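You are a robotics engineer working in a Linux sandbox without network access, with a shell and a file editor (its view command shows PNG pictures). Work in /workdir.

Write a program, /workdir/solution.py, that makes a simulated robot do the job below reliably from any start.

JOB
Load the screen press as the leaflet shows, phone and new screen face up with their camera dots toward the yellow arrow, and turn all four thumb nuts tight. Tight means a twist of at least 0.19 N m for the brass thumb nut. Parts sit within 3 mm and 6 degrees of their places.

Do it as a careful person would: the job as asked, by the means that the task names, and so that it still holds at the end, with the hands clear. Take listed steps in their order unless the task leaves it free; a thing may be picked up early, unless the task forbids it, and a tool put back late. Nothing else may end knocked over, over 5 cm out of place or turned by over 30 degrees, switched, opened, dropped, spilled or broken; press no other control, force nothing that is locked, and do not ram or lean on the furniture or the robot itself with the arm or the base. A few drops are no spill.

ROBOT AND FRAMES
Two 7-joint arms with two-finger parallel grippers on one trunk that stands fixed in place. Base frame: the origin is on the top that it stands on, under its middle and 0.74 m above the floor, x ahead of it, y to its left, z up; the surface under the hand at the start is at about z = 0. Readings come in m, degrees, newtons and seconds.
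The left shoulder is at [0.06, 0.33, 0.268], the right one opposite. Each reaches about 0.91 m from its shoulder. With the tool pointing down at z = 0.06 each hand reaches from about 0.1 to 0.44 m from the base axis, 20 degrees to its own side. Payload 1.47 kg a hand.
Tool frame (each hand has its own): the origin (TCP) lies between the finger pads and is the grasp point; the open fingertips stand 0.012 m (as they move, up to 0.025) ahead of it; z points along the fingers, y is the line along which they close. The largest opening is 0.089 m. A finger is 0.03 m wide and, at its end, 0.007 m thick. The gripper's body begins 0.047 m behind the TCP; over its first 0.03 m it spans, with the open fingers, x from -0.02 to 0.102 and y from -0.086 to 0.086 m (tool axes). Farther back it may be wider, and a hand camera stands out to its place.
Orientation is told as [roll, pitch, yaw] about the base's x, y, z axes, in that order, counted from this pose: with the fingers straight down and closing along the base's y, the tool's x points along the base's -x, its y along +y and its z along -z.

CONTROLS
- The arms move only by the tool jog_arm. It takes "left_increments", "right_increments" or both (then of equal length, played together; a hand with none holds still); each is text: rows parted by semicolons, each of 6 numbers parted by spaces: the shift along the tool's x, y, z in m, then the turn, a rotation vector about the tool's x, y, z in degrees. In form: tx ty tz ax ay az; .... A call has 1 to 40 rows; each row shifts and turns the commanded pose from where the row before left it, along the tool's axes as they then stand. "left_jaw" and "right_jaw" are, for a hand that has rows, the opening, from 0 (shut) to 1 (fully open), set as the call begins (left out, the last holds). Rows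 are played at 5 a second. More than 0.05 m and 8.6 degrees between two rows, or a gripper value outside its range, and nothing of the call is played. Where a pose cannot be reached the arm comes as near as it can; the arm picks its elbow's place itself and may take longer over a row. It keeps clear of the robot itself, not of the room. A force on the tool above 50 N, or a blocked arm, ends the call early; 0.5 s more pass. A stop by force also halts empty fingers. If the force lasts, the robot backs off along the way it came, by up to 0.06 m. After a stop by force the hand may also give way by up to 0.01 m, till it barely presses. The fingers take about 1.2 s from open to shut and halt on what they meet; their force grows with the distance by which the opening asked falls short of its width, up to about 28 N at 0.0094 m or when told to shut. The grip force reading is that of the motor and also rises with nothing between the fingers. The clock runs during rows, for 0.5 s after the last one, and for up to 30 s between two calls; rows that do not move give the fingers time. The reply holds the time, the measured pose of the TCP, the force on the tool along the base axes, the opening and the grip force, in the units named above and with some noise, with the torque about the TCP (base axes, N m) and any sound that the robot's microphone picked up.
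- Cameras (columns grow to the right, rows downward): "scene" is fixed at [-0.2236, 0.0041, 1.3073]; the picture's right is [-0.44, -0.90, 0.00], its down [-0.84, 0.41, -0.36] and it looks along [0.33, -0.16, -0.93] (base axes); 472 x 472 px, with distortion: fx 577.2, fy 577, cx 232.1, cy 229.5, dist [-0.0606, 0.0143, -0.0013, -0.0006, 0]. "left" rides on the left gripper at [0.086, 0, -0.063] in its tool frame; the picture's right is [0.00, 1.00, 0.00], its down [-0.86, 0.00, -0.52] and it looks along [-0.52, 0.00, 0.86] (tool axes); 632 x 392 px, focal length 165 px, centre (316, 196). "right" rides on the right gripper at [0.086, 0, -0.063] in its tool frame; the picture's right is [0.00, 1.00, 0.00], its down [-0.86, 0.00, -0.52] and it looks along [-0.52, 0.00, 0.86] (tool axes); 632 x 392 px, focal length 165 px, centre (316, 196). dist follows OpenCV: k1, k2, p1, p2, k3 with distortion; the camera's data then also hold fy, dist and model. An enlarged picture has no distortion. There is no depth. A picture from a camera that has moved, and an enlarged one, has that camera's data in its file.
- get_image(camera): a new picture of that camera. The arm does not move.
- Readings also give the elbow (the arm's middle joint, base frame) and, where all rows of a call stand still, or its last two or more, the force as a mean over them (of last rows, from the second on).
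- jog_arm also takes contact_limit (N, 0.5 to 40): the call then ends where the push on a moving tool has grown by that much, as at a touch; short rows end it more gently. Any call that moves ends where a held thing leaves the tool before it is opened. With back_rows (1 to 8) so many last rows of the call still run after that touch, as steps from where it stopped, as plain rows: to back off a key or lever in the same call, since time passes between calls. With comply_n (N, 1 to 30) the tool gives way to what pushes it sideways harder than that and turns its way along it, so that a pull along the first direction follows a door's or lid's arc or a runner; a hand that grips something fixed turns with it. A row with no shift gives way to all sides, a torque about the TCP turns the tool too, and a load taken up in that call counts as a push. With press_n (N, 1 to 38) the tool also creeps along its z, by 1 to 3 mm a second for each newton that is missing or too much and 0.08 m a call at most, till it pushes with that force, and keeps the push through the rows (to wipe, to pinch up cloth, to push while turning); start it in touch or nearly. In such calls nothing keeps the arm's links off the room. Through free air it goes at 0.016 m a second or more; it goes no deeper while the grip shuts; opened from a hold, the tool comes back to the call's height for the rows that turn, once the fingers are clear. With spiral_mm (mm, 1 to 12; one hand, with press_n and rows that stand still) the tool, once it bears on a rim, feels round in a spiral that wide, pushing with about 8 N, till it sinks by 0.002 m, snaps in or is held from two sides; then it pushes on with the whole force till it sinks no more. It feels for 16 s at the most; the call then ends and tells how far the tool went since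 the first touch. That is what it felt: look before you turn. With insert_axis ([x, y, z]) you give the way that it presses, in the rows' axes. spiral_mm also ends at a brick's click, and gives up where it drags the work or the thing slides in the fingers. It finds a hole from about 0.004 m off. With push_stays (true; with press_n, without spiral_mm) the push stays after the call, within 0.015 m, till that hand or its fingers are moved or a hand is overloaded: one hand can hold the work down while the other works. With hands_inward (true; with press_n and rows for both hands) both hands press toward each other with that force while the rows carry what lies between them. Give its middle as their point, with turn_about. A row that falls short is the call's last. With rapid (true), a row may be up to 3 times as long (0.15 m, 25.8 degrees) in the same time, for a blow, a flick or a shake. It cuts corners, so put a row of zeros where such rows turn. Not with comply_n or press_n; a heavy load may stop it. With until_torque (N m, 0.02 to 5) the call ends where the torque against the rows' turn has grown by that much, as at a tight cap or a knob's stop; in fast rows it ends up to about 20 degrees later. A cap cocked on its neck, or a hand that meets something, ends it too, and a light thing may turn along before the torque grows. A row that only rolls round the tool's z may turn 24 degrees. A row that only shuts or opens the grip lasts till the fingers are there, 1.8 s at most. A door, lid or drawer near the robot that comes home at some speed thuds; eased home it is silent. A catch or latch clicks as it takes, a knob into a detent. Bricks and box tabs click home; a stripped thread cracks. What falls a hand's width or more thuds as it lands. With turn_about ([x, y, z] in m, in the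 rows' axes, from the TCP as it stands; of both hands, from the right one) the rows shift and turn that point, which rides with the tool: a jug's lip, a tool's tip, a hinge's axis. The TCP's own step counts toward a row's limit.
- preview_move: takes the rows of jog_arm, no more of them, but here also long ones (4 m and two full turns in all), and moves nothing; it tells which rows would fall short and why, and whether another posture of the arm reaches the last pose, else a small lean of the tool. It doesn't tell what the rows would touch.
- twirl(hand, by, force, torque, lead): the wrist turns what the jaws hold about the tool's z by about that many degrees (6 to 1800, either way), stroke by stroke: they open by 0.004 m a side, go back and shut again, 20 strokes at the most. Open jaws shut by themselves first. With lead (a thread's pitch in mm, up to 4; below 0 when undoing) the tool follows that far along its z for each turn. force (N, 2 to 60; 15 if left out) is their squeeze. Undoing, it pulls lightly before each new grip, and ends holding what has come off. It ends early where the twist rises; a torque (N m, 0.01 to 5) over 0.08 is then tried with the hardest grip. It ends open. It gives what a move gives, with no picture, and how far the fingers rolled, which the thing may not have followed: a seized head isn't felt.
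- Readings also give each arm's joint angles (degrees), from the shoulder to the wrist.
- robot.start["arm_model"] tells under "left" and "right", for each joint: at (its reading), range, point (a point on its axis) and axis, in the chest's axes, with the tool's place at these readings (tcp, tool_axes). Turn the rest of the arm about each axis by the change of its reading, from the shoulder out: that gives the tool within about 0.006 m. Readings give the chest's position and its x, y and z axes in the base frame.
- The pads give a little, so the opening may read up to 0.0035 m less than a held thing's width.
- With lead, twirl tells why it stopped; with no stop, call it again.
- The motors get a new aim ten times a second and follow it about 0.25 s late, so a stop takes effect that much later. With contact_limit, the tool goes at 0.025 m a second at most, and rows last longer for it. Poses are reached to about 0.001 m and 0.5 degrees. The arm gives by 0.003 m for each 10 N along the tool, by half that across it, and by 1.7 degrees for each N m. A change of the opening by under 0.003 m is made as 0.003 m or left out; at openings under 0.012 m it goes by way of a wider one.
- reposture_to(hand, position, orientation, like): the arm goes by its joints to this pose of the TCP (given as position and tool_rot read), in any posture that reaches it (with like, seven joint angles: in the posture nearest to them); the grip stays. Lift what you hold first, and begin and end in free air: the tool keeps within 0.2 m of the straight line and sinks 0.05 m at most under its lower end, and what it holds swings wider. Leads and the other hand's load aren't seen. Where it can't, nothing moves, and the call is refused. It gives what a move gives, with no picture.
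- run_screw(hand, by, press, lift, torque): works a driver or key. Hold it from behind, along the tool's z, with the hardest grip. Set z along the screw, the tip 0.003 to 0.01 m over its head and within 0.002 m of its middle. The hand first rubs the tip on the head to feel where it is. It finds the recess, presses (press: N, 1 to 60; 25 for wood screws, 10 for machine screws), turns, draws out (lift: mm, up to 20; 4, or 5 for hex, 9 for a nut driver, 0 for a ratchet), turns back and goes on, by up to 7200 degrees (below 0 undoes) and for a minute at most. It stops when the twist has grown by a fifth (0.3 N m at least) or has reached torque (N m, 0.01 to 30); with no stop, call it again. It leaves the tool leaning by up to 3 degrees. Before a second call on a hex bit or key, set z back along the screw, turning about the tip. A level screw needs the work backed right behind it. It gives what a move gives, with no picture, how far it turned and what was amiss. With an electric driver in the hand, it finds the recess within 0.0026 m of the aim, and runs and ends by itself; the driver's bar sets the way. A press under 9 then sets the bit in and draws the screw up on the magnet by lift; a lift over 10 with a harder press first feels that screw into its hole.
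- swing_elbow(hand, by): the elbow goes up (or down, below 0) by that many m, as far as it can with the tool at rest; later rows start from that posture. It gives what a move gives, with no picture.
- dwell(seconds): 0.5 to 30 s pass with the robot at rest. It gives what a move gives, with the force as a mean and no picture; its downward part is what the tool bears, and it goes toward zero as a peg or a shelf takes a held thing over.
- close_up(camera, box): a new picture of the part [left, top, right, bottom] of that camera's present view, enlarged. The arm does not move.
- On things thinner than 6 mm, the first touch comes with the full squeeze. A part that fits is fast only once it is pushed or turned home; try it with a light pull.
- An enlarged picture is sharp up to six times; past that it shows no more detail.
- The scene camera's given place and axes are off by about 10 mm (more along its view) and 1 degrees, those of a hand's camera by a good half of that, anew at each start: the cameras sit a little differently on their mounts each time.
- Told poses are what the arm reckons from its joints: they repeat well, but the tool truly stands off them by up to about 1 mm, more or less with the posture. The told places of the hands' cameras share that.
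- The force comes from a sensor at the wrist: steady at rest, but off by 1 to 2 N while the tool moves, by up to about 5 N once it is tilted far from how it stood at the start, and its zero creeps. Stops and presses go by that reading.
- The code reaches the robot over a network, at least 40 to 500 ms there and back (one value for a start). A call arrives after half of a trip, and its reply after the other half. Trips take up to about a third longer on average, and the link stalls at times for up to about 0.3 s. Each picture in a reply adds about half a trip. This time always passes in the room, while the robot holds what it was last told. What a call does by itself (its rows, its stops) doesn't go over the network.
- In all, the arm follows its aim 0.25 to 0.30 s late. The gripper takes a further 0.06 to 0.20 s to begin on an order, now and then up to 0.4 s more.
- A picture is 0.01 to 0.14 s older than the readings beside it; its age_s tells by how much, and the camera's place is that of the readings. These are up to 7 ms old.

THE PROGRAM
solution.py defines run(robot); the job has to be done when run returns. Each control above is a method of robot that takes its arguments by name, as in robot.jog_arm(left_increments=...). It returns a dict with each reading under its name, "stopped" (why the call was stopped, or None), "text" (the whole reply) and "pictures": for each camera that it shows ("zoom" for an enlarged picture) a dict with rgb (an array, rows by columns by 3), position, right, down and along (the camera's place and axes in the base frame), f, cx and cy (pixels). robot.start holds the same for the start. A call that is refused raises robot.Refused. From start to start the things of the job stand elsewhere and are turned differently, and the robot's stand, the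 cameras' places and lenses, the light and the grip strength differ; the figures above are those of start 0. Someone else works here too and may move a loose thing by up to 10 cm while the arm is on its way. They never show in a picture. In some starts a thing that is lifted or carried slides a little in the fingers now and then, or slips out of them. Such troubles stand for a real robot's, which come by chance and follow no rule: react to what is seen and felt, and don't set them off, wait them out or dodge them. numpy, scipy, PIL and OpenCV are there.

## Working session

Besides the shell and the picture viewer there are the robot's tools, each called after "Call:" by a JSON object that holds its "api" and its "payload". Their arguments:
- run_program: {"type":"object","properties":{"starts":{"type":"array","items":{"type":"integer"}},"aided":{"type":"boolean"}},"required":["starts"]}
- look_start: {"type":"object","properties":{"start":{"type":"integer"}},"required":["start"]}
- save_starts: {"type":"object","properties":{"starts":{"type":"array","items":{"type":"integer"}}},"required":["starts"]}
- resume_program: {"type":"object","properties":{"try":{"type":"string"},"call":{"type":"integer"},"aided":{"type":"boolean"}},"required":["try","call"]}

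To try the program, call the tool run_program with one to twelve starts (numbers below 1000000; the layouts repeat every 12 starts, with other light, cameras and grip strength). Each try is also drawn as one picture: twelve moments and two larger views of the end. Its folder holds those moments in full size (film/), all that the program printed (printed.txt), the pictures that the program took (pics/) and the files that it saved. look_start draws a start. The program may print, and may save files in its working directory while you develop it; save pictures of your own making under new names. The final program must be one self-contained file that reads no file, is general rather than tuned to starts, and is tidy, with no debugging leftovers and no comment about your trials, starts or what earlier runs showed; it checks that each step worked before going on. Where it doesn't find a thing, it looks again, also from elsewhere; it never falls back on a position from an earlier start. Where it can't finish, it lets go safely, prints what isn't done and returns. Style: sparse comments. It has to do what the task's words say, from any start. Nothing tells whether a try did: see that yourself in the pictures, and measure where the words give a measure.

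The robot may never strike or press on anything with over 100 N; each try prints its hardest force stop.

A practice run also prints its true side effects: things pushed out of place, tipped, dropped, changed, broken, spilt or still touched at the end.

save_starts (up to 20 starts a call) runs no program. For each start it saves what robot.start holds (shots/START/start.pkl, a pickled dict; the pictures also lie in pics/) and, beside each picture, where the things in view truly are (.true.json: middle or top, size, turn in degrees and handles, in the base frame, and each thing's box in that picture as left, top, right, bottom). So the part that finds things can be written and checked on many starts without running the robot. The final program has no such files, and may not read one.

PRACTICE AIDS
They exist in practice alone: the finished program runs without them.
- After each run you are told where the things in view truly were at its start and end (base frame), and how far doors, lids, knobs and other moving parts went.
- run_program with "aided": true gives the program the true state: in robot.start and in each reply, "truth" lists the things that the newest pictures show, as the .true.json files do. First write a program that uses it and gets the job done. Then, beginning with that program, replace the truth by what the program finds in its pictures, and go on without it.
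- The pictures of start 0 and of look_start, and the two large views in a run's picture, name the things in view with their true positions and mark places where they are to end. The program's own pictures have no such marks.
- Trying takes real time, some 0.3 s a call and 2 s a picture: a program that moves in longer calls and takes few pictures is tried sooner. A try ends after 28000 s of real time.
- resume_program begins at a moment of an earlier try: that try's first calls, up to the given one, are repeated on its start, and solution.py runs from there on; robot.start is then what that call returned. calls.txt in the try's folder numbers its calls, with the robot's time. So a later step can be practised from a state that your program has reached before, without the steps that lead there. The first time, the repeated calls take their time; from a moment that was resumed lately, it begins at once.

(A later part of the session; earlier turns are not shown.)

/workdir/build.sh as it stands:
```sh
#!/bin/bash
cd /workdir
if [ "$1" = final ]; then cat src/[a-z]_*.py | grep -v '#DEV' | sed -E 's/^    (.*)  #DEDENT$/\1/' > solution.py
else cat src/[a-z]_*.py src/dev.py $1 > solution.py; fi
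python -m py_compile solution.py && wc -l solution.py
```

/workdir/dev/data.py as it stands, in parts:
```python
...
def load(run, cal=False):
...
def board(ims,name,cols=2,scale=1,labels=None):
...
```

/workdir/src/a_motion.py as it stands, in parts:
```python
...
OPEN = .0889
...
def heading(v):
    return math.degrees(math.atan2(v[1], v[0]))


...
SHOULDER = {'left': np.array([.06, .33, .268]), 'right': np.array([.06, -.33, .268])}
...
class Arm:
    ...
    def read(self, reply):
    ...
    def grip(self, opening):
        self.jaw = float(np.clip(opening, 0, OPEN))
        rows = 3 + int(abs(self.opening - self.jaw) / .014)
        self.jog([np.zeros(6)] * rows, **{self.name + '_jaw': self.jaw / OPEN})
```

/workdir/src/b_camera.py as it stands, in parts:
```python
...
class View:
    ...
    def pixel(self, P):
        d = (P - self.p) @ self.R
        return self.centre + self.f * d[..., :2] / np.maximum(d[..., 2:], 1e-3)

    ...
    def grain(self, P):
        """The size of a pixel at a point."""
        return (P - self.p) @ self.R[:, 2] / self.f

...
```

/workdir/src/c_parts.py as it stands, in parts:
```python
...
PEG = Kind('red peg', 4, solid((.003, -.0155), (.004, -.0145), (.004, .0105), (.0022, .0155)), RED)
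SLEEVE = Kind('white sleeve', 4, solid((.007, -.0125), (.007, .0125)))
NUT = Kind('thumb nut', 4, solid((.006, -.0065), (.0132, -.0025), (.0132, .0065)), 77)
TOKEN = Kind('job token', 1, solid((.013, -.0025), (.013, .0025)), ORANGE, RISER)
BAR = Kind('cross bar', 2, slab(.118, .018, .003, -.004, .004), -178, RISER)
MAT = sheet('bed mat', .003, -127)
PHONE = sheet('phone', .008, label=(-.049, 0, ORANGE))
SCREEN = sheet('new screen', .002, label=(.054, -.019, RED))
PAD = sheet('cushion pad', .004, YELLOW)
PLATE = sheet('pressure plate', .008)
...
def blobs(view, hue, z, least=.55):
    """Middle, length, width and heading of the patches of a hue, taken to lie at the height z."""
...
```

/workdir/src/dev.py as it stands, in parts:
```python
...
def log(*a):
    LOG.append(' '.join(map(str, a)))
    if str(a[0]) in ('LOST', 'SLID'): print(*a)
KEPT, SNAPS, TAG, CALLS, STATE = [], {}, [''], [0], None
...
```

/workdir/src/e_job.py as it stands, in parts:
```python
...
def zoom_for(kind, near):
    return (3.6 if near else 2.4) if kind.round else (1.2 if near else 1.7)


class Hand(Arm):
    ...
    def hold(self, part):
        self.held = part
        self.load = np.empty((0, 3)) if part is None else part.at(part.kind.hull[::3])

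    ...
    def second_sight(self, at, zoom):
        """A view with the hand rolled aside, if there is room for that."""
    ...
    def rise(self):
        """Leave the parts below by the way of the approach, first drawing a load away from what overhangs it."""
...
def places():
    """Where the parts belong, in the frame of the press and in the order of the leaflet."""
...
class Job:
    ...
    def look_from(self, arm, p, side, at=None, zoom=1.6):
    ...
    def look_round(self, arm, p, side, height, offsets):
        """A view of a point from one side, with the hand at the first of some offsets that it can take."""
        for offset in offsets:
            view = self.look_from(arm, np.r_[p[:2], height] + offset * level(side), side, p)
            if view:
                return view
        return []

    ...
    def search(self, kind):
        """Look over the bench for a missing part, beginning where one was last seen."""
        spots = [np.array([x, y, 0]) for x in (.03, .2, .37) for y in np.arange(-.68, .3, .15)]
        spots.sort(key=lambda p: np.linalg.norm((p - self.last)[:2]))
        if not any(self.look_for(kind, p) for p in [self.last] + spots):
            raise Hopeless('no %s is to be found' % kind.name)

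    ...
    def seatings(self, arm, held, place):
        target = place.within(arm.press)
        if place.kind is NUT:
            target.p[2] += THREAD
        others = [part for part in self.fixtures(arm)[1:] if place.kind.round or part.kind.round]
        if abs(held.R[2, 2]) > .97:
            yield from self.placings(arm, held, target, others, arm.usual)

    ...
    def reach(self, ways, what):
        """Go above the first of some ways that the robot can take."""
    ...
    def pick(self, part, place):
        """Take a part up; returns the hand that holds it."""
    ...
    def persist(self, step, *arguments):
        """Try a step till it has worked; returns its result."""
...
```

```bash
cd /workdir && cat dev/drops.py dev/data.py dev/fake.py dev/ed.py dev/after.py dev/show.py dev/trace.py dev/state.py dev/endtruth.py; ls runs | tail -30; ls
```

```text
RNG, DROP, CHANCE = [None], [None], .4
def let_fall(arm):
    jaw = arm.jaw
    log('DROP', arm.held.kind.name, arm.p.round(3), 'call', CALLS[0])
    arm.grip(arm.opening + .008); arm.rest(); arm.grip(jaw)
    arm.reply['stopped'] = 'forced drop'
_pick, _follow, _look_for = Job.pick, Arm.follow, Job.look_for
def pick(self, part, place):
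    if RNG[0] is None: RNG[0] = np.random.default_rng(int(self.robot.start['pictures']['scene']['rgb'].sum()))
    arm = _pick(self, part, place)
    if place and not getattr(place, 'dropped', False):
        place.dropped = True
        if RNG[0].random() < CHANCE:
            u = RNG[0].random()
            if u < .3: let_fall(arm); raise Trouble('forced drop')
            DROP[0] = RNG[0].random() if u < .85 else 1.
    return arm
def follow(self, places, axes, rest=1, **o):
    if self.held and DROP[0] is not None and len(places) > 2 and not o and min(p[2] for p in places) > .11:
        n = max(1, round(DROP[0] * len(places))); DROP[0] = None
        _follow(self, places[:n], axes[:n], 0); let_fall(self); return self.reply
    return _follow(self, places, axes, rest, **o)
def look_for(self, kind, p):
    r = _look_for(self, kind, p)
    T = (self.left if p[1] > -.1 else self.right).eye.truth or []
    log('  truth', [(t['centre'], t['tilt'], t['foot_top_z']) for t in T if kind.name.split()[-1] in t['name'] and np.linalg.norm((t['centre'] - p)[:2]) < .2])
    return r
Job.pick, Arm.follow, Job.look_for = pick, follow, look_for
Job.tighten = lambda self, nut: 0
_search = Job.search
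def search(self, kind):
    spots = [np.array([x, y, 0]) for x in (.03, .2, .37) for y in np.arange(-.68, .3, .15)]
    spots.sort(key=lambda p: np.linalg.norm((p - self.last)[:2]))
    if not any(self.look_for(kind, p) for p in [self.last] + spots[:4]):
        log('GIVEN UP', kind.name)
        if kind in SHEETS or kind is BAR: raise Hopeless('no %s is to be found' % kind.name)
        self.places.remove([p for p in self.todo if p.kind is kind][-1])
Job.search = search
Job.tighten_all = lambda self: 0
exec(open('/workdir/dev/fake.py').read())
from PIL import Image
def keep(v): pass
def load(run, cal=False):
    d=glob.glob(f'/workdir/runs/{run}')[0] if glob.glob(f'/workdir/runs/{run}') else glob.glob(f'/workdir/runs/*_start{run}')[-1]
    K=pickle.load(open(d+'/views.pkl','rb'))
    eyes={n:types.SimpleNamespace(offset=np.zeros(6),gains=np.ones(3,np.float32),arm=types.SimpleNamespace(name=n),axes=None,place=None) for n in ('left','right')}
    V=[]
    for k in K:
        e=eyes[k['arm']]; e.arm.p,e.arm.R,e.arm.opening=k['tool']
        if cal: e.offset=K[[i for i,j in enumerate(K) if j['arm']==k['arm']][-1]]['offset']
        p,R=k['told']; e.axes=e.arm.R.T@R; e.place=(p-e.arm.p)@e.arm.R
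        v=View(dict(rgb=cv2.imdecode(np.frombuffer(k['rgb'],np.uint8),1),f=k['f'],cx=k['centre'][0]+.5,cy=k['centre'][1]+.5,position=p,right=R[:,0],down=R[:,1],along=R[:,2]),e)
        v.call,v.held=k['call'],k.get('held'); v.tag,v.truth,v.n,v.arm,v.q=k['tag'],k['truth'],k['n'],k['arm'],k['q']; V.append(v)
    for n in eyes:
        S=[v for v in V if v.arm==n and v.tag=="survey"]
        if S: balance(eyes[n],S[:4])
    return V,eyes
def board(ims,name,cols=2,scale=1,labels=None):
    ims=[np.ascontiguousarray(np.clip(i,0,255).astype(np.uint8)) for i in ims]
    ims=[cv2.cvtColor(i,cv2.COLOR_GRAY2RGB) if i.ndim==2 else i for i in ims]
    if scale!=1: ims=[cv2.resize(i,None,fx=scale,fy=scale,interpolation=cv2.INTER_AREA if scale<1 else cv2.INTER_CUBIC) for i in ims]
    h=max(i.shape[0] for i in ims); w=max(i.shape[1] for i in ims)
    W=np.zeros((h*((len(ims)+cols-1)//cols),w*cols,3),np.uint8)
    for k,i in enumerate(ims):
        if labels: cv2.putText(i,str(labels[k]),(3,12),0,.4,(255,255,0),1)
        W[h*(k//cols):h*(k//cols)+i.shape[0],w*(k%cols):w*(k%cols)+i.shape[1]]=i
    Image.fromarray(W).save('/workdir/v/'+name+'.png')
def overlay(v,part,margin=.006,size=200,cols=((0,255,0),)):
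    parts=part if isinstance(part,list) else [part]
    uv=v.pixel(parts[0].at(parts[0].kind.hull)); c=(uv.min(0)+uv.max(0))/2; r=np.ptp(uv,axis=0).max()/2+margin/v.grain(parts[0].p); k=size/2/r
    M=np.array([[k,0,size/2-k*c[0]],[0,k,size/2-k*c[1]]]); im=cv2.warpAffine(v.rgb,M,(size,size),flags=cv2.INTER_CUBIC)
    im=(255*(im/255.)**.7).astype(np.uint8)
    for part,col in zip(parts,cols):
        for P,t in part.edges():
            pts,_=outline(v,part.at(P),48)
            for q in v.pixel(pts)@M[:,:2].T+M[:,2]: cv2.circle(im,tuple((q*16).astype(int)),10,col,-1,cv2.LINE_AA,4)
    return im
def loadc(s):
    V,eyes=load(f'01[23]_start{s}'); C=pickle.load(open('/workdir/dev/cal.pkl','rb'))
    for n in eyes: eyes[n].offset=C[s,n][0]
    for v in V: v.correct()
    return V,{n:Part(PRESS,*C[s,n][1:]) for n in eyes}
BY={'mat':MAT,'body':PHONE,'screen':SCREEN,'pad':PAD,'plate':PLATE,'bar':BAR,'peg':PEG,'sleeve':SLEEVE,'nut':NUT,'token':TOKEN}
def true_part(t):
    k=BY[t['name'].split()[-1]]
    return Part(k,np.r_[t['centre'][:2],t['foot_top_z'][0]+k.height/2],turn(UP,t['yaw']+90*(t['size'][1]>.1)))
def ortho(v,part,z,hx,hy,cell):
    X,Y=np.meshgrid(np.arange(-hx,hx,cell),np.arange(hy,-hy,-cell)); uv=v.pixel(part.at(np.dstack([X,Y,0*X+z]))).astype(np.float32)
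    return cv2.remap(v.rgb,uv,None,cv2.INTER_CUBIC)
def visits(V):
    for a,b in zip(V,V[1:]):
        if a.tag.startswith('hover') and b.tag.startswith('near'):
            T=[t for t in a.truth if t['name']==a.tag[6:]]
            t=min(T,key=lambda t:np.linalg.norm(t['centre']-a.tool[0]),default=None)
            if t and np.linalg.norm((t['centre']-a.tool[0])[:2])<.004: yield a,b,true_part(t)
import re
def presses(run):
    out={}
    for l in open(f'/workdir/runs/{run}/log.txt'):
        if l.startswith('calibrated'):
            b=re.findall(r'\[([^\]]*)\]',l); p=np.array(b[2].split(),float); yaw=float(l.split(']')[3].split()[0]); out[l.split()[1]]=Part(PRESS,p,turn(UP,yaw))
    return out
import pickle,time,sys,json,glob
for f in sorted(glob.glob('/workdir/src/[a-z]_*.py'))+['/workdir/src/dev.py']: exec(compile(open(f).read(),f,'exec'))
class Fake:
    class Refused(Exception): pass
    verbose=False
    def __init__(s,i): s.start=pickle.load(open(f'/workdir/shots/{i}/start.pkl','rb')); s.st=dict(s.start); s.n=0
    def reposture_to(s,hand,position,orientation,like):
        s.n+=1
        if s.verbose: print('   ',hand,np.round(position,3),np.round(orientation),np.round(like))
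        s.st.update({hand+'_position':position,hand+'_tool_rot':orientation,hand+'_joint angles':like}); return dict(s.st)
def setq(A,q):
    p,R,_=forward(A.name,np.array(q,float))
    A.read(A.robot.reposture_to(A.name,p[0].tolist(),Rotation.from_matrix(R[0]*[-1,1,-1]).as_euler('xyz',degrees=True),list(q)))
def arms(i=0):
    rb=Fake(i); room=Room(); L,R=Arm(rb,'left',room),Arm(rb,'right',room); L.other,R.other=R,L
    return rb,room,L,R
A,B,C,D,J=['/workdir/src/'+x+'.py' for x in 'a_motion b_camera c_parts d_find e_job'.split()]
def sub(f,a,b,n=1):
    s=open(f).read(); assert s.count(a)>=1,(f,a); open(f,'w').write(s.replace(a,b) if n==0 else s.replace(a,b,n))
def between(f,a,b,new):
    s=open(f).read(); i=s.index(a); j=s.index(b,i) if b else len(s); open(f,'w').write(s[:i]+new+s[j:])
import sys,re
L=[l.rstrip() for l in open(f'/workdir/runs/{sys.argv[1]}/log.txt') if not l.startswith(('preview','refused','   mark','   held','  check','  peg'))]
L=[re.sub(r'np\.float64\(([^)]*)\)',r'\1',l).replace('array','').replace('  ',' ') for l in L]
i=[k for k,l in enumerate(L) if l.startswith(('DROP','LOST'))]
k0=i[0] if len(sys.argv)<4 else int(sys.argv[3])
for k in range(k0,min(len(L),k0+int(sys.argv[2]))): print(k,L[k][:230])
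exec(open('dev/data.py').read())
ims=[];lab=[]
for spec in sys.argv[2:]:
    run,calls=spec.split(':'); V,E=load(run,True)
    for c in calls.split(','):
        v=min(V,key=lambda v:abs(v.call-int(c))); ims.append(255*(v.rgb/255.)**.7); lab.append(f'{run[-2:]} {v.call} {v.tag}')
board(ims,'a',int(sys.argv[1]),2/int(sys.argv[1]),lab)
exec(open('dev/data.py').read())
V,E=load(sys.argv[1],True)
a,b=int(sys.argv[2]),int(sys.argv[3]); names=sys.argv[4].split(',')
for v in V:
    if a<=v.call<=b:
        print(v.n,v.call,v.tag,v.arm,v.tool.p.round(4),round(heading(v.tool.R[:,0])), end=' | ')
        for t in v.truth or []:
            if any(n in t['name'] for n in names): print(t['name'].split()[-1],np.round(t['centre'],4),np.round(t['foot_top_z'],4),round(t['yaw'],1),end='; ')
        print()
print([t for t in V[40].truth][:1])
import pickle,sys,base64,zlib,cv2,numpy as np
d='/workdir/runs/'+sys.argv[1]; S=pickle.load(open(d+'/snaps.pkl','rb'))
if len(sys.argv)<3: print({c:s['n'] for c,s in S.items()}); sys.exit()
s=S[int(sys.argv[2])]
s['views']=[dict(k,truth=None,rgb=cv2.imencode('.jpg',cv2.imdecode(np.frombuffer(k['rgb'],np.uint8),1))[1].tobytes()) for k in pickle.load(open(d+'/views.pkl','rb')) if k['tag']=='survey']
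open('/tmp/state.py','w').write('STATE = %r\n'%base64.b85encode(zlib.compress(pickle.dumps(s))))
import pickle,glob,sys,numpy as np
for d in sorted(glob.glob(f'runs/{sys.argv[1]}_start*')):
    K=pickle.load(open(d+'/views.pkl','rb'))
    T=[k['truth'] for k in K if k['truth']]
    last={}
    for t in T:
        for x in t:
            if x['name'].split()[-1] in ('mat','body','screen','pad','plate') or 'press ' in x['name']+' ': last[x['name']]=x
    print(d[-2:],' | '.join('%s %.0f %.0f y%.0f'%(k.split()[-1],x['centre'][0]*1e3,x['centre'][1]*1e3,(x['yaw']+45)%90-45) for k,x in sorted(last.items(),key=lambda kv:kv[1]['centre'][2])))
print({x['name'] for t in T for x in t})
027_start27
028_start27
029_start27
030_start36
030_start37
030_start38
030_start39
030_start40
030_start41
030_start42
030_start43
030_start44
030_start45
030_start46
030_start47
031_start1
032_start48
032_start49
033_start50
033_start51
033_start52
033_start53
033_start54
033_start55
033_start56
033_start57
033_start58
033_start59
033_start60
033_start61
__pycache__
build.sh
dev
old
pics
runs
shots
solution.py
src
start0
v
```

View /workdir/start0/pics/000_scene.png

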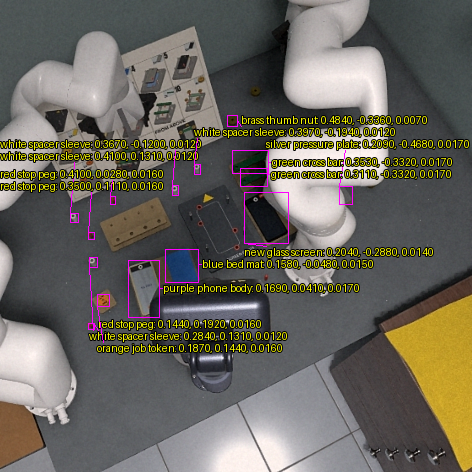

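```bash
cd /workdir && cat > /tmp/a.py <<'E'
import pickle,glob,numpy as np
np.set_printoptions(precision=4,suppress=True,linewidth=200)
for s in (58,52,51):
    K=pickle.load(open(f'runs/033_start{s}/views.pkl','rb'))
    seen=set()
    for k in K:
        for t in k['truth'] or []:
            if t.get('tilt',0)>5 and t['name'] not in seen:
                seen.add(t['name']); print(s,k['call'],t)
print({t['name']:np.round(t['size'],4).tolist() for k in K for t in k['truth'] or []})
E
python /tmp/a.py; grep -h "LOST" runs/0[23]*/printed.txt | head -50; ls runs/033_start58; tail -30 runs/033_start58/calls.txt | cut -c1-150
```

```text
58 268 {'name': 'blue bed mat', 'centre': [0.227, -0.145, 0.039], 'size': [0.058, 0.124, 0.003], 'yaw': -90.0, 'tilt': 52, 'foot_top_z': [0.016, 0.063]}
52 432 {'name': 'new glass screen', 'centre': [0.225, -0.33, 0.013], 'size': [0.058, 0.124, 0.002], 'yaw': -81.0, 'tilt': 6, 'foot_top_z': [0.005, 0.021]}
52 505 {'name': 'red stop peg', 'centre': [0.258, -0.137, 0.022], 'size': [0.008, 0.008, 0.031], 'yaw': -8.0, 'tilt': 6, 'foot_top_z': [0.006, 0.038]}
52 572 {'name': 'silver pressure plate', 'centre': [0.283, -0.265, 0.017], 'size': [0.058, 0.124, 0.008], 'yaw': -90.0, 'tilt': 28, 'foot_top_z': [-0.001, 0.034]}
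51 106 {'name': 'red stop peg', 'centre': [0.397, -0.258, 0.004], 'size': [0.008, 0.008, 0.031], 'yaw': 77.0, 'tilt': 90, 'foot_top_z': [-0.001, 0.009]}
{'blue bed mat': [0.058, 0.124, 0.003], 'purple phone body': [0.058, 0.124, 0.008], 'new glass screen': [0.058, 0.124, 0.002], 'yellow cushion pad': [0.058, 0.124, 0.004], 'silver pressure plate': [0.058, 0.124, 0.008], 'red stop peg': [0.008, 0.008, 0.031], 'white spacer sleeve': [0.014, 0.014, 0.025], 'green cross bar': [0.118, 0.018, 0.008], 'orange job token': [0.026, 0.026, 0.005]}
LOST cushion pad [ 0.3148 -0.4329  0.2894]
LOST thumb nut [ 0.0795 -0.5028  0.1127]
LOST thumb nut [ 0.3042 -0.5846  0.125 ]
LOST cushion pad [ 0.3329 -0.3479  0.2659]
LOST phone [ 0.2322 -0.1721  0.1656]
LOST phone [ 0.2366 -0.1734  0.1259]
LOST cross bar [ 0.3542 -0.3315  0.1253]
LOST bed mat [ 0.209  -0.0939  0.1244]
LOST red peg [ 0.402  -0.2583  0.1254]
LOST red peg [ 0.2731 -0.1618  0.1261]
LOST red peg [ 0.3641 -0.0562  0.1244]
LOST new screen [ 0.2311 -0.2823  0.1247]
LOST pressure plate [ 0.2801 -0.2655  0.1254]
LOST red peg [ 0.1047 -0.1778  0.125 ]
LOST red peg [ 0.3343 -0.1203  0.1253]
LOST red peg [ 0.3075 -0.1304  0.1068]
LOST red peg [0.0722 0.1033 0.125 ]
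LOST red peg [0.2068 0.2155 0.1247]
LOST red peg [ 0.418  -0.3458  0.1248]
LOST red peg [0.3244 0.1028 0.1252]
LOST red peg [ 0.1642 -0.1905  0.1257]
LOST bed mat [ 0.2253 -0.1455  0.1246]
LOST red peg [ 0.3954 -0.0097  0.1248]
LOST red peg [ 0.2037 -0.2059  0.1247]
LOST red peg [ 0.178  -0.1866  0.1241]
LOST red peg [ 0.1663 -0.1905  0.1245]
LOST red peg [0.3237 0.0669 0.1253]
calls.txt
film
film.png
log.txt
pics
printed.txt
snaps.pkl
solution.py
views.pkl
354 511.7 s close_up
355 511.9 s preview_move
356 515.7 s jog_arm
357 515.8 s close_up
358 516.0 s preview_move
359 522.7 s jog_arm
360 522.8 s close_up
361 525.7 s preview_move
362 529.5 s jog_arm
363 529.6 s close_up
364 529.8 s preview_move
365 533.6 s jog_arm
366 533.7 s close_up
367 533.9 s preview_move
368 540.8 s jog_arm
369 540.9 s close_up
370 545.0 s preview_move
371 549.2 s jog_arm
372 549.3 s preview_move
373 557.9 s jog_arm
374 562.5 s jog_arm
375 562.6 s close_up
376 562.8 s preview_move
377 570.3 s jog_arm
378 570.4 s close_up
379 570.5 s preview_move
380 575.0 s jog_arm
381 575.1 s close_up
382 589.5 s preview_move
383 593.6 s jog_arm
```

```bash
cd /workdir && cat > dev/droponly.py <<'E'

RNG, DROP = [None], [None]
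_follow = Arm.follow
def follow(self, places, axes, rest=1, **o):
    if self.held and DROP[0] is not None and len(places) > 2 and not o and min(p[2] for p in places) > .11:
        n = min(len(places) - 1, round(DROP[0] * len(places))); DROP[0] = None
        if n: _follow(self, places[:n], axes[:n], 0)
        log('DROP', self.held.kind.name, self.p.round(3), 'call', CALLS[0])
        _follow(self, places[n:n + 2], axes[n:n + 2], 3, **{self.name + '_jaw': (self.opening + .012) / OPEN})
        self.hold(None); self.jaw = self.opening; self.reply['stopped'] = 'forced drop'
        return self.reply
    return _follow(self, places, axes, rest, **o)
Arm.follow = follow
def work(self):
    self.persist(self.survey)
    rng = np.random.default_rng(int(self.robot.start['pictures']['scene']['rgb'].sum()))
    order = [p for k in (NUT, SLEEVE, TOKEN, PEG, BAR, PLATE, PAD, SCREEN, PHONE, MAT) for p in self.places if p.kind is k]
    done = []
    for place in order:
        kind = place.kind
        parts = [p for p in self.loose if p.kind is kind and not p.astray and not any(np.linalg.norm((p.p - d)[:2]) < .012 for d in done)]
        if not parts: continue
        try:
            arm = self.pick(parts[0], place)
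            DROP[0] = rng.random() if rng.random() < .7 else None
            try:
                if DROP[0] is not None: self.reach(self.seatings(arm, arm.held, place), 'x')
            except Trouble: pass
            DROP[0] = None
            if arm.held:
                log('DROP', kind.name, arm.p.round(3), 'call', CALLS[0])
                arm.grip(arm.opening + .012); arm.hold(None)
            p = arm.p.copy()
            arm = self.left if p[1] > -.1 else self.right
            TAG[0] = 'search ' + kind.name
            truth = []
            for side in heading(p - SHOULDER[arm.name]) + np.array([180, 70, -70]):
                if self.look_round(arm, p * [1, 1, 0], side, .18, (-.06, -.01, -.11, .04)): truth += arm.eye.truth or []
            short = [k for k, v in dict(mat=MAT, body=PHONE, screen=SCREEN, pad=PAD, plate=PLATE, bar=BAR, peg=PEG, sleeve=SLEEVE, nut=NUT, token=TOKEN).items() if v is kind][0]
            T = [t for t in truth if t['name'].split()[-1] == short and not any(np.linalg.norm((t['centre'] - q)[:2]) < .004 for q in done + [o.p for o in self.loose if o.kind is kind])]
            t = min(T, key=lambda t: np.linalg.norm((t['centre'] - p)[:2]), default=None)
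            log('OUTCOME', kind.name, p.round(3), t and (t['centre'], t['yaw'], t.get('tilt'), t['foot_top_z']))
            if t:
                c = np.array(t['centre']); done.append(c)
                TAG[0] = 'over ' + kind.name
                for side in rng.uniform(0, 360) + np.array([0, 180, 90, 270]):
                    if self.look_from(arm, np.r_[c[:2], .13], side, c, zoom_for(kind, False)):
                        arm.second_sight(c, zoom_for(kind, False)); break
        except (Trouble, self.robot.Refused) as e:
            log('TROUBLE', e)
            if parts[0] in self.loose: self.loose.remove(parts[0])
            for arm in self.arms:
                with contextlib.suppress(Trouble):
                    arm.rise()
                if arm.held: arm.grip(arm.opening + .012); arm.hold(None)
Job.work = work
E
./build.sh dev/droponly.py
```

```text
1821 solution.py
```

Call:
{"api": "run_program", "payload": {"starts": [62,63,64,65,66,67,68,69], "aided": true}}

```text
start 62: the program ran to its end; ended at 1311 s after 873 calls; force stops 0; side effects: none; picture: runs/034_start62/film.png
truly, at the start (base frame, m): blue bed mat middle [0.192, -0.042, 0.015], turned -90.0 degrees; purple phone body middle [0.192, 0.048, 0.017], turned -90.0 degrees; new glass screen middle [0.196, -0.318, 0.014], turned -91.0 degrees; yellow cushion pad middle [0.194, -0.408, 0.015], turned -91.0 degrees; silver pressure plate middle [0.192, -0.498, 0.017], turned -91.0 degrees; white spacer sleeve middle [0.197, 0.182, 0.012], turned -122.0 degrees; white spacer sleeve middle [0.143, 0.258, 0.012], turned -56.0 degrees; red stop peg middle [0.437, 0.121, 0.016], turned 4.0 degrees; white spacer sleeve middle [0.406, 0.068, 0.012], turned 43.0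 degrees; white spacer sleeve middle [0.374, -0.219, 0.012], turned -68.0 degrees; green cross bar middle [0.309, -0.321, 0.017], turned -94.0 degrees; green cross bar middle [0.351, -0.324, 0.017], turned -94.0 degrees; orange job token middle [0.082, 0.068, 0.016], turned -107.0 degrees; brass thumb nut middle [0.437, -0.381, 0.007], turned 83.0 degrees; brass thumb nut middle [-0.013, -0.218, 0.007], turned -101.0 degrees; brass thumb nut middle [0.323, -0.437, 0.012], turned 121.0 degrees
truly, at the end (base frame, m): blue bed mat middle [0.205, -0.081, 0.016], turned -90.0 degrees; purple phone body middle [0.193, 0.051, 0.017], turned -90.0 degrees; new glass screen middle [0.196, -0.317, 0.014], turned -91.0 degrees; yellow cushion pad middle [0.264, -0.278, 0.027], turned -101.0 degrees; silver pressure plate middle [0.287, -0.369, 0.014], turned -1.0 degrees; red stop peg middle [0.228, 0.155, 0.004], turned -44.0 degrees; white spacer sleeve middle [0.273, 0.236, 0.007], turned -51.0 degrees; red stop peg middle [0.22, -0.189, 0.02], turned 38.0 degrees; white spacer sleeve middle [0.221, 0.207, 0.007], turned 78.0 degrees; red stop peg middle [0.415, 0.06, 0.004], turned -30.0 degrees; white spacer sleeve middle [0.407, 0.068, 0.012], turned 42.0 degrees; red stop peg middle [0.097, -0.071, 0.004], turned 168.0 degrees; white spacer sleeve middle [0.383, -0.206, 0.012], turned 170.0 degrees; green cross bar middle [0.261, -0.226, 0.02], turned -86.0 degrees; green cross bar middle [0.336, -0.367, 0.016], turned 89.0 degrees; orange job token middle [0.169, -0.155, 0.019], turned 164.0 degrees
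Counter({'the fingers meet something beside the new ': 1, 'stopped in row 6 (left hand): the held thi': 1})

start 63: the program ran to its end; ended at 1155 s after 752 calls; force stops 0; side effects: none; picture: runs/034_start63/film.png
truly, at the start (base frame, m): blue bed mat middle [0.149, -0.043, 0.015], turned -99.0 degrees; purple phone body middle [0.164, 0.046, 0.017], turned -99.0 degrees; new glass screen middle [0.185, -0.286, 0.014], turned -90.0 degrees; yellow cushion pad middle [0.185, -0.376, 0.015], turned -90.0 degrees; silver pressure plate middle [0.186, -0.466, 0.017], turned -90.0 degrees; red stop peg middle [0.397, -0.095, 0.016], turned -47.0 degrees; white spacer sleeve middle [0.436, 0.146, 0.012], turned 135.0 degrees; red stop peg middle [0.401, -0.257, 0.016], turned 118.0 degrees; white spacer sleeve middle [0.271, -0.058, 0.012], turned -147.0 degrees; red stop peg middle [0.415, 0.008, 0.016], turned -9.0 degrees; white spacer sleeve middle [0.314, 0.219, 0.012], turned 121.0 degrees; red stop peg middle [0.402, 0.06, 0.016], turned -92.0 degrees; white spacer sleeve middle [0.4, -0.148, 0.012], turned -17.0 degrees; green cross bar middle [0.296, -0.334, 0.017], turned -86.0 degrees; green cross bar middle [0.337, -0.331, 0.017], turned -86.0 degrees; orange job token middle [0.343, 0.159, 0.016], turned -80.0 degrees
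truly, at the end (base frame, m): blue bed mat middle [0.148, -0.046, 0.022], turned -96.0 degrees; purple phone body middle [0.216, -0.08, 0.017], turned 90.0 degrees; new glass screen middle [0.185, -0.286, 0.014], turned -90.0 degrees; yellow cushion pad middle [0.213, -0.377, 0.017], turned -88.0 degrees; silver pressure plate middle [0.266, -0.303, 0.024], turned 41.0 degrees; red stop peg middle [0.288, -0.153, 0.02], turned -24.0 degrees; white spacer sleeve middle [0.456, 0.219, 0.012], turned 100.0 degrees; red stop peg middle [0.361, -0.224, 0.004], turned 67.0 degrees; white spacer sleeve middle [0.271, -0.046, 0.012], turned -150.0 degrees; red stop peg middle [0.404, 0.002, 0.004], turned -60.0 degrees; white spacer sleeve middle [0.339, 0.076, 0.017], turned 139.0 degrees; red stop peg middle [0.3, -0.091, 0.004], turned -16.0 degrees; white spacer sleeve middle [0.4, -0.148, 0.012], turned -17.0 degrees; green cross bar middle [0.276, -0.292, 0.018], turned -85.0 degrees; green cross bar middle [0.328, -0.279, 0.018], turned -87.0 degrees; orange job token middle [0.228, -0.068, 0.003], turned -89.0 degrees
Counter({'the white sleeve has moved': 1, 'the white sleeve is not where it was': 1, 'the new screen is not where it was': 1, 'the fingers meet something beside the bed ': 1})

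start 64: the program ran to its end; ended at 1020 s after 710 calls; force stops 0; side effects: none; picture: runs/034_start64/film.png
truly, at the start (base frame, m): blue bed mat middle [0.192, -0.042, 0.015], turned -90.0 degrees; purple phone body middle [0.192, 0.048, 0.017], turned -90.0 degrees; new glass screen middle [0.195, -0.319, 0.014], turned -88.0 degrees; yellow cushion pad middle [0.198, -0.409, 0.015], turned -88.0 degrees; silver pressure plate middle [0.201, -0.498, 0.017], turned -88.0 degrees; red stop peg middle [0.355, -0.1, 0.016], turned 157.0 degrees; white spacer sleeve middle [0.001, -0.093, 0.012], turned 72.0 degrees; red stop peg middle [0.453, 0.07, 0.016], turned 65.0 degrees; white spacer sleeve middle [0.4, 0.111, 0.012], turned 138.0 degrees; red stop peg middle [0.377, -0.147, 0.016], turned -130.0 degrees; white spacer sleeve middle [0.23, 0.201, 0.012], turned -171.0 degrees; red stop peg middle [0.193, 0.211, 0.016], turned -45.0 degrees; white spacer sleeve middle [0.408, -0.127, 0.012], turned -102.0 degrees; green cross bar middle [0.32, -0.329, 0.017], turned -84.0 degrees; green cross bar middle [0.362, -0.324, 0.017], turned -84.0 degrees; orange job token middle [0.14, 0.151, 0.016], turned -80.0 degrees
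truly, at the end (base frame, m): blue bed mat middle [0.223, -0.142, 0.041], turned -92.0 degrees; purple phone body middle [0.22, -0.097, 0.022], turned -90.0 degrees; new glass screen middle [0.195, -0.319, 0.016], turned -88.0 degrees; yellow cushion pad middle [0.251, -0.322, 0.023], turned -93.0 degrees; silver pressure plate middle [0.262, -0.277, 0.019], turned 45.0 degrees; red stop peg middle [0.314, -0.096, 0.004], turned 84.0 degrees; white spacer sleeve middle [0.089, -0.079, 0.012], turned 52.0 degrees; red stop peg middle [0.468, 0.067, 0.004], turned 77.0 degrees; white spacer sleeve middle [0.393, 0.162, 0.007], turned -168.0 degrees; red stop peg middle [0.313, -0.154, 0.032], turned -112.0 degrees; white spacer sleeve middle [0.229, 0.202, 0.012], turned 177.0 degrees; red stop peg middle [0.212, 0.267, 0.004], turned 2.0 degrees; white spacer sleeve middle [0.408, -0.127, 0.012], turned -102.0 degrees; green cross bar middle [0.332, -0.339, 0.017], turned -96.0 degrees; green cross bar middle [0.364, -0.324, 0.017], turned -84.0 degrees; orange job token middle [0.211, 0.175, 0.003], turned -53.0 degrees
Counter({'there is no way to grip the thumb nut': 2, 'stopped in row 5 (right hand): the held th': 1, 'the new screen is not where it was': 1})

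start 65: the program ran to its end; ended at 935 s after 709 calls; force stops 0; side effects: none; picture: runs/034_start65/film.png
truly, at the start (base frame, m): blue bed mat middle [0.194, -0.057, 0.015], turned -88.0 degrees; purple phone body middle [0.191, 0.033, 0.017], turned -88.0 degrees; new glass screen middle [0.192, -0.302, 0.014], turned -90.0 degrees; yellow cushion pad middle [0.192, -0.392, 0.015], turned -90.0 degrees; silver pressure plate middle [0.192, -0.482, 0.017], turned -90.0 degrees; red stop peg middle [0.104, -0.177, 0.016], turned 12.0 degrees; white spacer sleeve middle [0.391, -0.243, 0.012], turned 28.0 degrees; red stop peg middle [0.369, -0.142, 0.016], turned 75.0 degrees; white spacer sleeve middle [0.088, 0.098, 0.012], turned 96.0 degrees; red stop peg middle [0.355, -0.211, 0.016], turned -55.0 degrees; white spacer sleeve middle [0.339, 0.095, 0.017], turned 125.0 degrees; red stop peg middle [0.306, -0.078, 0.016], turned 171.0 degrees; white spacer sleeve middle [0.41, -0.29, 0.012], turned -179.0 degrees; green cross bar middle [0.311, -0.332, 0.017], turned -90.0 degrees; green cross bar middle [0.353, -0.332, 0.017], turned -90.0 degrees; orange job token middle [0.289, 0.165, 0.016], turned -98.0 degrees
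truly, at the end (base frame, m): blue bed mat middle [0.194, -0.055, 0.015], turned -88.0 degrees; purple phone body middle [0.212, -0.045, 0.02], turned -87.0 degrees; new glass screen middle [0.192, -0.303, 0.014], turned -90.0 degrees; yellow cushion pad middle [0.35, -0.398, 0.02], turned -77.0 degrees; silver pressure plate middle [0.28, -0.358, 0.014], turned -7.0 degrees; red stop peg middle [0.272, -0.138, 0.02], turned 10.0 degrees; white spacer sleeve middle [0.414, -0.275, 0.007], turned 55.0 degrees; red stop peg middle [0.165, -0.19, 0.022], turned 80.0 degrees; white spacer sleeve middle [0.087, 0.099, 0.012], turned 78.0 degrees; red stop peg middle [0.314, -0.264, 0.004], turned -87.0 degrees; white spacer sleeve middle [0.331, -0.087, 0.012], turned 115.0 degrees; red stop peg middle [0.3, -0.081, 0.004], turned 159.0 degrees; white spacer sleeve middle [0.415, -0.302, 0.007], turned -157.0 degrees; green cross bar middle [0.233, -0.2, 0.02], turned -90.0 degrees; green cross bar middle [0.309, -0.217, 0.02], turned -87.0 degrees; orange job token middle [0.245, 0.118, 0.012], turned 31.0 degrees
Counter({'the white sleeve is not where it was': 2, 'the red peg is not where it was': 1, 'the cushion pad is not where it was': 1, 'the bed mat is not where it was': 1})

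start 66: the program ran to its end; ended at 1172 s after 739 calls; force stops 0; side effects: none; picture: runs/034_start66/film.png
truly, at the start (base frame, m): blue bed mat middle [0.129, -0.029, 0.015], turned -95.0 degrees; purple phone body middle [0.137, 0.061, 0.017], turned -95.0 degrees; new glass screen middle [0.188, -0.299, 0.014], turned -88.0 degrees; yellow cushion pad middle [0.192, -0.389, 0.015], turned -88.0 degrees; silver pressure plate middle [0.196, -0.479, 0.017], turned -88.0 degrees; red stop peg middle [0.418, -0.008, 0.016], turned -38.0 degrees; white spacer sleeve middle [0.239, -0.008, 0.012], turned 97.0 degrees; red stop peg middle [0.422, -0.04, 0.016], turned 74.0 degrees; white spacer sleeve middle [0.405, 0.09, 0.012], turned 78.0 degrees; red stop peg middle [0.416, -0.251, 0.016], turned 66.0 degrees; white spacer sleeve middle [0.423, -0.317, 0.012], turned 174.0 degrees; red stop peg middle [0.408, -0.104, 0.016], turned -17.0 degrees; white spacer sleeve middle [0.134, 0.153, 0.012], turned 119.0 degrees; green cross bar middle [0.311, -0.363, 0.017], turned -85.0 degrees; green cross bar middle [0.353, -0.36, 0.017], turned -85.0 degrees; orange job token middle [0.252, 0.124, 0.016], turned -108.0 degrees
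truly, at the end (base frame, m): blue bed mat middle [0.129, -0.028, 0.015], turned -95.0 degrees; purple phone body middle [0.165, -0.019, 0.02], turned -94.0 degrees; new glass screen middle [0.228, -0.281, 0.014], turned -107.0 degrees; yellow cushion pad middle [0.191, -0.391, 0.017], turned -86.0 degrees; silver pressure plate middle [0.262, -0.391, 0.023], turned -24.0 degrees; red stop peg middle [0.281, -0.177, 0.02], turned 6.0 degrees; white spacer sleeve middle [0.213, -0.043, 0.007], turned -91.0 degrees; red stop peg middle [0.387, 0.14, 0.004], turned 86.0 degrees; white spacer sleeve middle [0.399, 0.026, 0.012], turned 79.0 degrees; red stop peg middle [0.386, -0.184, 0.004], turned 128.0 degrees; white spacer sleeve middle [0.295, -0.271, 0.007], turned -69.0 degrees; red stop peg middle [0.4, -0.144, 0.004], turned 160.0 degrees; white spacer sleeve middle [0.305, 0.288, 0.012], turned -136.0 degrees; green cross bar middle [0.313, -0.363, 0.017], turned -87.0 degrees; green cross bar middle [0.318, -0.244, 0.023], turned -95.0 degrees; orange job token middle [0.254, 0.08, 0.003], turned -100.0 degrees
Counter({'there is no way to grip the thumb nut': 1, 'the white sleeve has moved': 1, 'the cushion pad has moved': 1, 'the bed mat is not where it was': 1})

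start 67: the program ran to its end; ended at 1202 s after 874 calls; force stops 0; side effects: none; picture: runs/034_start67/film.png
truly, at the start (base frame, m): blue bed mat middle [0.192, -0.042, 0.015], turned -90.0 degrees; purple phone body middle [0.192, 0.048, 0.017], turned -90.0 degrees; new glass screen middle [0.192, -0.302, 0.014], turned -90.0 degrees; yellow cushion pad middle [0.192, -0.392, 0.015], turned -90.0 degrees; silver pressure plate middle [0.192, -0.482, 0.017], turned -90.0 degrees; red stop peg middle [0.285, 0.121, 0.016], turned 177.0 degrees; white spacer sleeve middle [0.387, -0.215, 0.012], turned 132.0 degrees; white spacer sleeve middle [0.234, 0.117, 0.012], turned 165.0 degrees; red stop peg middle [0.071, 0.11, 0.016], turned -13.0 degrees; white spacer sleeve middle [0.412, 0.011, 0.012], turned 8.0 degrees; green cross bar middle [0.352, -0.326, 0.017], turned -104.0 degrees; green cross bar middle [0.393, -0.336, 0.017], turned -104.0 degrees; orange job token middle [0.279, 0.185, 0.016], turned -122.0 degrees; brass thumb nut middle [0.062, -0.522, 0.007], turned -110.0 degrees; brass thumb nut middle [0.336, -0.635, 0.007], turned -115.0 degrees; brass thumb nut middle [0.34, -0.563, 0.007], turned 20.0 degrees
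truly, at the end (base frame, m): blue bed mat middle [0.192, -0.043, 0.015], turned -91.0 degrees; purple phone body middle [0.193, 0.056, 0.017], turned -86.0 degrees; new glass screen middle [0.236, -0.188, 0.021], turned -90.0 degrees; yellow cushion pad middle [0.235, -0.183, 0.018], turned -89.0 degrees; silver pressure plate middle [0.192, -0.483, 0.017], turned -95.0 degrees; red stop peg middle [0.269, 0.087, 0.004], turned -23.0 degrees; white spacer sleeve middle [0.387, -0.215, 0.012], turned 132.0 degrees; red stop peg middle [0.212, 0.217, 0.004], turned 120.0 degrees; white spacer sleeve middle [0.088, -0.107, 0.012], turned 150.0 degrees; white spacer sleeve middle [0.234, 0.117, 0.012], turned 141.0 degrees; red stop peg middle [0.168, -0.079, 0.013], turned -57.0 degrees; white spacer sleeve middle [0.443, 0.083, 0.007], turned 118.0 degrees; green cross bar middle [0.334, -0.249, 0.004], turned -107.0 degrees; green cross bar middle [0.402, -0.343, 0.014], turned -136.0 degrees; orange job token middle [0.164, -0.119, 0.019], turned -154.0 degrees; brass thumb nut middle [0.024, -0.062, 0.007], turned 125.0 degrees
Counter({'stopped in row 5 (right hand): the held th': 1, 'the white sleeve has moved': 1, 'the white sleeve is not where it was': 1})

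start 68: the program ran to its end; ended at 1026 s after 763 calls; force stops 0; side effects: none; picture: runs/034_start68/film.png
truly, at the start (base frame, m): blue bed mat middle [0.166, -0.048, 0.015], turned -98.0 degrees; purple phone body middle [0.178, 0.041, 0.017], turned -98.0 degrees; new glass screen middle [0.192, -0.302, 0.014], turned -90.0 degrees; yellow cushion pad middle [0.192, -0.392, 0.015], turned -90.0 degrees; silver pressure plate middle [0.192, -0.482, 0.017], turned -90.0 degrees; red stop peg middle [0.406, -0.195, 0.016], turned 41.0 degrees; white spacer sleeve middle [0.22, 0.257, 0.012], turned -44.0 degrees; red stop peg middle [0.393, -0.227, 0.016], turned 47.0 degrees; white spacer sleeve middle [0.396, -0.096, 0.012], turned 115.0 degrees; red stop peg middle [0.325, 0.104, 0.021], turned 5.0 degrees; white spacer sleeve middle [0.366, -0.174, 0.012], turned 102.0 degrees; red stop peg middle [0.419, -0.346, 0.016], turned 39.0 degrees; white spacer sleeve middle [0.467, 0.035, 0.012], turned 154.0 degrees; green cross bar middle [0.31, -0.324, 0.017], turned -90.0 degrees; green cross bar middle [0.352, -0.324, 0.017], turned -90.0 degrees; orange job token middle [0.219, 0.169, 0.016], turned -95.0 degrees
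truly, at the end (base frame, m): blue bed mat middle [0.165, -0.048, 0.015], turned -98.0 degrees; purple phone body middle [0.233, -0.181, 0.02], turned -87.0 degrees; new glass screen middle [0.192, -0.302, 0.014], turned -90.0 degrees; yellow cushion pad middle [0.243, -0.323, 0.02], turned -91.0 degrees; silver pressure plate middle [0.192, -0.481, 0.017], turned -90.0 degrees; red stop peg middle [0.313, -0.223, 0.02], turned 73.0 degrees; white spacer sleeve middle [0.237, 0.415, 0.007], turned 107.0 degrees; red stop peg middle [0.343, -0.214, 0.004], turned -104.0 degrees; white spacer sleeve middle [0.432, -0.127, 0.007], turned 91.0 degrees; red stop peg middle [0.226, -0.126, 0.02], turned -25.0 degrees; white spacer sleeve middle [0.366, -0.174, 0.012], turned 102.0 degrees; red stop peg middle [0.304, -0.166, 0.032], turned 78.0 degrees; white spacer sleeve middle [0.467, 0.035, 0.012], turned 154.0 degrees; green cross bar middle [0.307, -0.33, 0.017], turned -93.0 degrees; green cross bar middle [0.354, -0.324, 0.017], turned -89.0 degrees; orange job token middle [0.203, 0.103, 0.003], turned -104.0 degrees
Counter({'the white sleeve has moved': 1, 'the white sleeve is not where it was': 1, 'the new screen is not where it was': 1})

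start 69: the program ran to its end; ended at 1060 s after 795 calls; force stops 0; side effects: none; picture: runs/034_start69/film.png
truly, at the start (base frame, m): blue bed mat middle [0.192, -0.042, 0.015], turned -90.0 degrees; purple phone body middle [0.192, 0.048, 0.017], turned -90.0 degrees; new glass screen middle [0.192, -0.302, 0.014], turned -90.0 degrees; yellow cushion pad middle [0.192, -0.392, 0.015], turned -90.0 degrees; silver pressure plate middle [0.192, -0.482, 0.017], turned -90.0 degrees; red stop peg middle [0.379, -0.145, 0.016], turned -96.0 degrees; white spacer sleeve middle [0.399, -0.049, 0.017], turned 103.0 degrees; red stop peg middle [0.284, 0.137, 0.016], turned 170.0 degrees; white spacer sleeve middle [0.408, -0.181, 0.012], turned -119.0 degrees; red stop peg middle [0.367, -0.112, 0.016], turned 49.0 degrees; white spacer sleeve middle [0.028, -0.139, 0.012], turned -2.0 degrees; red stop peg middle [0.174, 0.198, 0.016], turned -7.0 degrees; white spacer sleeve middle [0.057, -0.193, 0.012], turned -172.0 degrees; green cross bar middle [0.305, -0.324, 0.017], turned -85.0 degrees; green cross bar middle [0.346, -0.32, 0.017], turned -85.0 degrees; orange job token middle [0.226, 0.181, 0.016], turned -92.0 degrees
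truly, at the end (base frame, m): blue bed mat middle [0.192, -0.041, 0.019], turned -90.0 degrees; purple phone body middle [0.202, -0.003, 0.016], turned -90.0 degrees; new glass screen middle [0.187, -0.323, 0.014], turned -107.0 degrees; yellow cushion pad middle [0.185, -0.422, 0.026], turned -77.0 degrees; silver pressure plate middle [0.255, -0.39, 0.017], turned -6.0 degrees; red stop peg middle [0.403, -0.152, 0.004], turned 123.0 degrees; white spacer sleeve middle [0.4, -0.05, 0.017], turned 102.0 degrees; red stop peg middle [0.296, -0.061, 0.004], turned -129.0 degrees; white spacer sleeve middle [0.399, -0.189, 0.007], turned 39.0 degrees; red stop peg middle [0.247, -0.138, 0.02], turned 87.0 degrees; white spacer sleeve middle [0.009, -0.07, 0.012], turned 145.0 degrees; red stop peg middle [0.304, 0.264, 0.004], turned -14.0 degrees; white spacer sleeve middle [0.058, -0.194, 0.012], turned -163.0 degrees; green cross bar middle [0.303, -0.327, 0.017], turned -84.0 degrees; green cross bar middle [0.301, -0.177, 0.02], turned -87.0 degrees; orange job token middle [0.225, 0.181, 0.016], turned -83.0 degrees
Counter({'the cushion pad is not where it was': 1, 'the new screen is not where it was': 1, 'the bed mat is not where it was': 1})
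```

```bash
cd /workdir && cat > /tmp/a.py <<'E'
import re,glob,collections,numpy as np
out=collections.defaultdict(list)
for d in sorted(glob.glob('runs/034_*')):
    for l in open(d+'/log.txt'):
        if l.startswith('OUTCOME'):
            m=re.match(r'OUTCOME (.*?) \[(.*?)\] (.*)',l); p=np.array(m[2].split(),float); t=eval(m[3])
            if t is None: out[m[1]].append(f'{d[-2:]}:None'); continue
            out[m[1]].append('%s:t%s f%d d%d'%(d[-2:],t[2],round(t[3][0]*1e3),round(np.linalg.norm((t[0]-p)[:2])*1e3)))
for k,v in out.items(): print(k,len(v),' | '.join(v))
E
python /tmp/a.py; grep -h TROUBLE runs/034_*/log.txt | sort | uniq -c
```

```text
thumb nut 27 62:None | 62:t180 f5 d47 | 62:None | 62:t0 f16 d33 | 63:None | 63:None | 63:None | 63:None | 64:None | 65:None | 65:None | 65:None | 65:None | 66:None | 66:None | 66:None | 67:t0 f0 d1 | 67:t0 f0 d417 | 67:t180 f0 d137 | 68:None | 68:None | 68:None | 68:None | 69:None | 69:None | 69:None | 69:None
white sleeve 22 62:t0 f0 d8 | 62:t90 f-3 d12 | 62:t90 f-3 d69 | 62:t180 f0 d68 | 63:t0 f0 d6 | 63:t0 f5 d23 | 64:t0 f0 d7 | 64:t90 f-3 d114 | 64:t0 f0 d40 | 65:t0 f0 d8 | 65:t0 f0 d5 | 66:t90 f-3 d65 | 66:t0 f0 d33 | 66:t90 f-3 d34 | 67:t90 f-3 d171 | 67:t0 f0 d6 | 68:t90 f-3 d108 | 68:t90 f-3 d87 | 69:t0 f5 d6 | 69:t0 f0 d8 | 69:t180 f0 d143 | 69:t90 f-3 d49
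job token 8 62:t180 f16 d30 | 63:t0 f0 d18 | 64:t0 f0 d13 | 65:t90 f-5 d53 | 66:t0 f0 d41 | 67:t0 f16 d16 | 68:t0 f0 d36 | 69:t0 f13 d0
red peg 31 62:t90 f-1 d47 | 62:t90 f-1 d25 | 62:t90 f15 d66 | 62:t90 f-1 d49 | 63:t90 f-2 d35 | 63:t90 f15 d14 | 63:t90 f-1 d13 | 63:t90 f-2 d28 | 64:t90 f-2 d43 | 64:t90 f0 d15 | 64:t90 f-1 d42 | 64:t0 f16 d14 | 65:t0 f6 d1 | 65:t90 f-1 d6 | 65:t90 f15 d14 | 66:t90 f-1 d58 | 66:t90 f14 d27 | 66:t90 f-1 d62 | 66:t90 f-2 d74 | 67:t90 f-1 d54 | 67:t90 f-1 d37 | 67:t0 f16 d21 | 67:t90 f-1 d51 | 68:t90 f15 d62 | 68:t0 f16 d24 | 68:t0 f16 d32 | 68:t90 f-2 d55 | 69:t90 f-1 d63 | 69:t90 f-1 d99 | 69:t90 f15 d12 | 69:t0 f16 d9
cross bar 16 62:t0 f16 d23 | 62:t9 f0 d42 | 63:t2 f12 d22 | 63:t2 f12 d44 | 64:t0 f13 d0 | 64:t0 f13 d2 | 65:t0 f16 d31 | 65:t0 f16 d30 | 66:t0 f13 d0 | 66:t33 f4 d34 | 67:t9 f2 d11 | 67:t0 f0 d47 | 68:t0 f13 d5 | 68:t0 f13 d1 | 69:t0 f13 d0 | 69:t0 f16 d24
pressure plate 8 62:t3 f12 d23 | 63:t8 f14 d28 | 64:t2 f13 d29 | 65:t7 f5 d22 | 66:t6 f12 d25 | 67:t0 f13 d1 | 68:t0 f13 d0 | 69:t14 f4 d35
cushion pad 5 62:t0 f24 d50 | 63:t9 f4 d0 | 64:t5 f17 d2 | 67:t0 f16 d10 | 68:t3 f15 d17
bed mat 4 62:t3 f13 d41 | 64:t58 f16 d30 | 67:t0 f13 d1 | 68:t0 f13 d0
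phone 7 63:t148 f0 d66 | 64:t42 f-1 d76 | 65:t0 f16 d50 | 66:t0 f16 d40 | 67:t0 f13 d8 | 68:t0 f16 d9 | 69:t14 f5 d4
new screen 3 65:t1 f13 d135 | 66:t0 f13 d41 | 67:t0 f20 d16
      2 TROUBLE stopped in row 5 (right hand): the held thing left the tool; the commanded pose is now the measured one
      1 TROUBLE stopped in row 6 (left hand): the held thing left the tool; the commanded pose is now the measured one
      3 TROUBLE the bed mat is not where it was
      1 TROUBLE the cushion pad has moved
      2 TROUBLE the cushion pad is not where it was
      1 TROUBLE the fingers meet something beside the bed mat
      1 TROUBLE the fingers meet something beside the new screen
      4 TROUBLE the new screen is not where it was
      1 TROUBLE the red peg is not where it was
      4 TROUBLE the white sleeve has moved
      5 TROUBLE the white sleeve is not where it was
      3 TROUBLE there is no way to grip the thumb nut
```

```bash
cd /workdir && cat > dev/t30.py <<'E'
exec(open('dev/data.py').read())
ims=[];lab=[]
for s in range(62,70):
    V,E=load(f'034_start{s}',True)
    drops=[(np.array(re.search(r'\[(.*?)\]',l)[1].split(),float),int(l.split()[-1])) for l in open(f'runs/034_start{s}/log.txt') if l.startswith('DROP thumb')]
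    for p,c in drops:
        vs=[v for v in V if v.tag=='search thumb nut' and c<v.call<c+16][:3]
        best=None
        for v in vs[:1]:
            for b,l,w,a in blobs(v,NUT.hue,.007):
                if .018<l<.045 and (best is None or np.linalg.norm((b-p)[:2])<best[0]): best=(np.linalg.norm((b-p)[:2]),b)
        if best:
            for v in vs[:2]:
                uv=v.pixel(best[1]); r=.028/v.grain(best[1]); k=50/r
                im=cv2.warpAffine(v.rgb,np.array([[k,0,50-k*uv[0]],[0,k,50-k*uv[1]]]),(100,100),flags=cv2.INTER_CUBIC)
                ims.append(255*(im/255.)**.7); lab.append(f'{s} d{best[0]*1e3:.0f}')
board(ims,'a',10,1.2,lab)
E
python dev/t30.py
```

```text
(no output)
```

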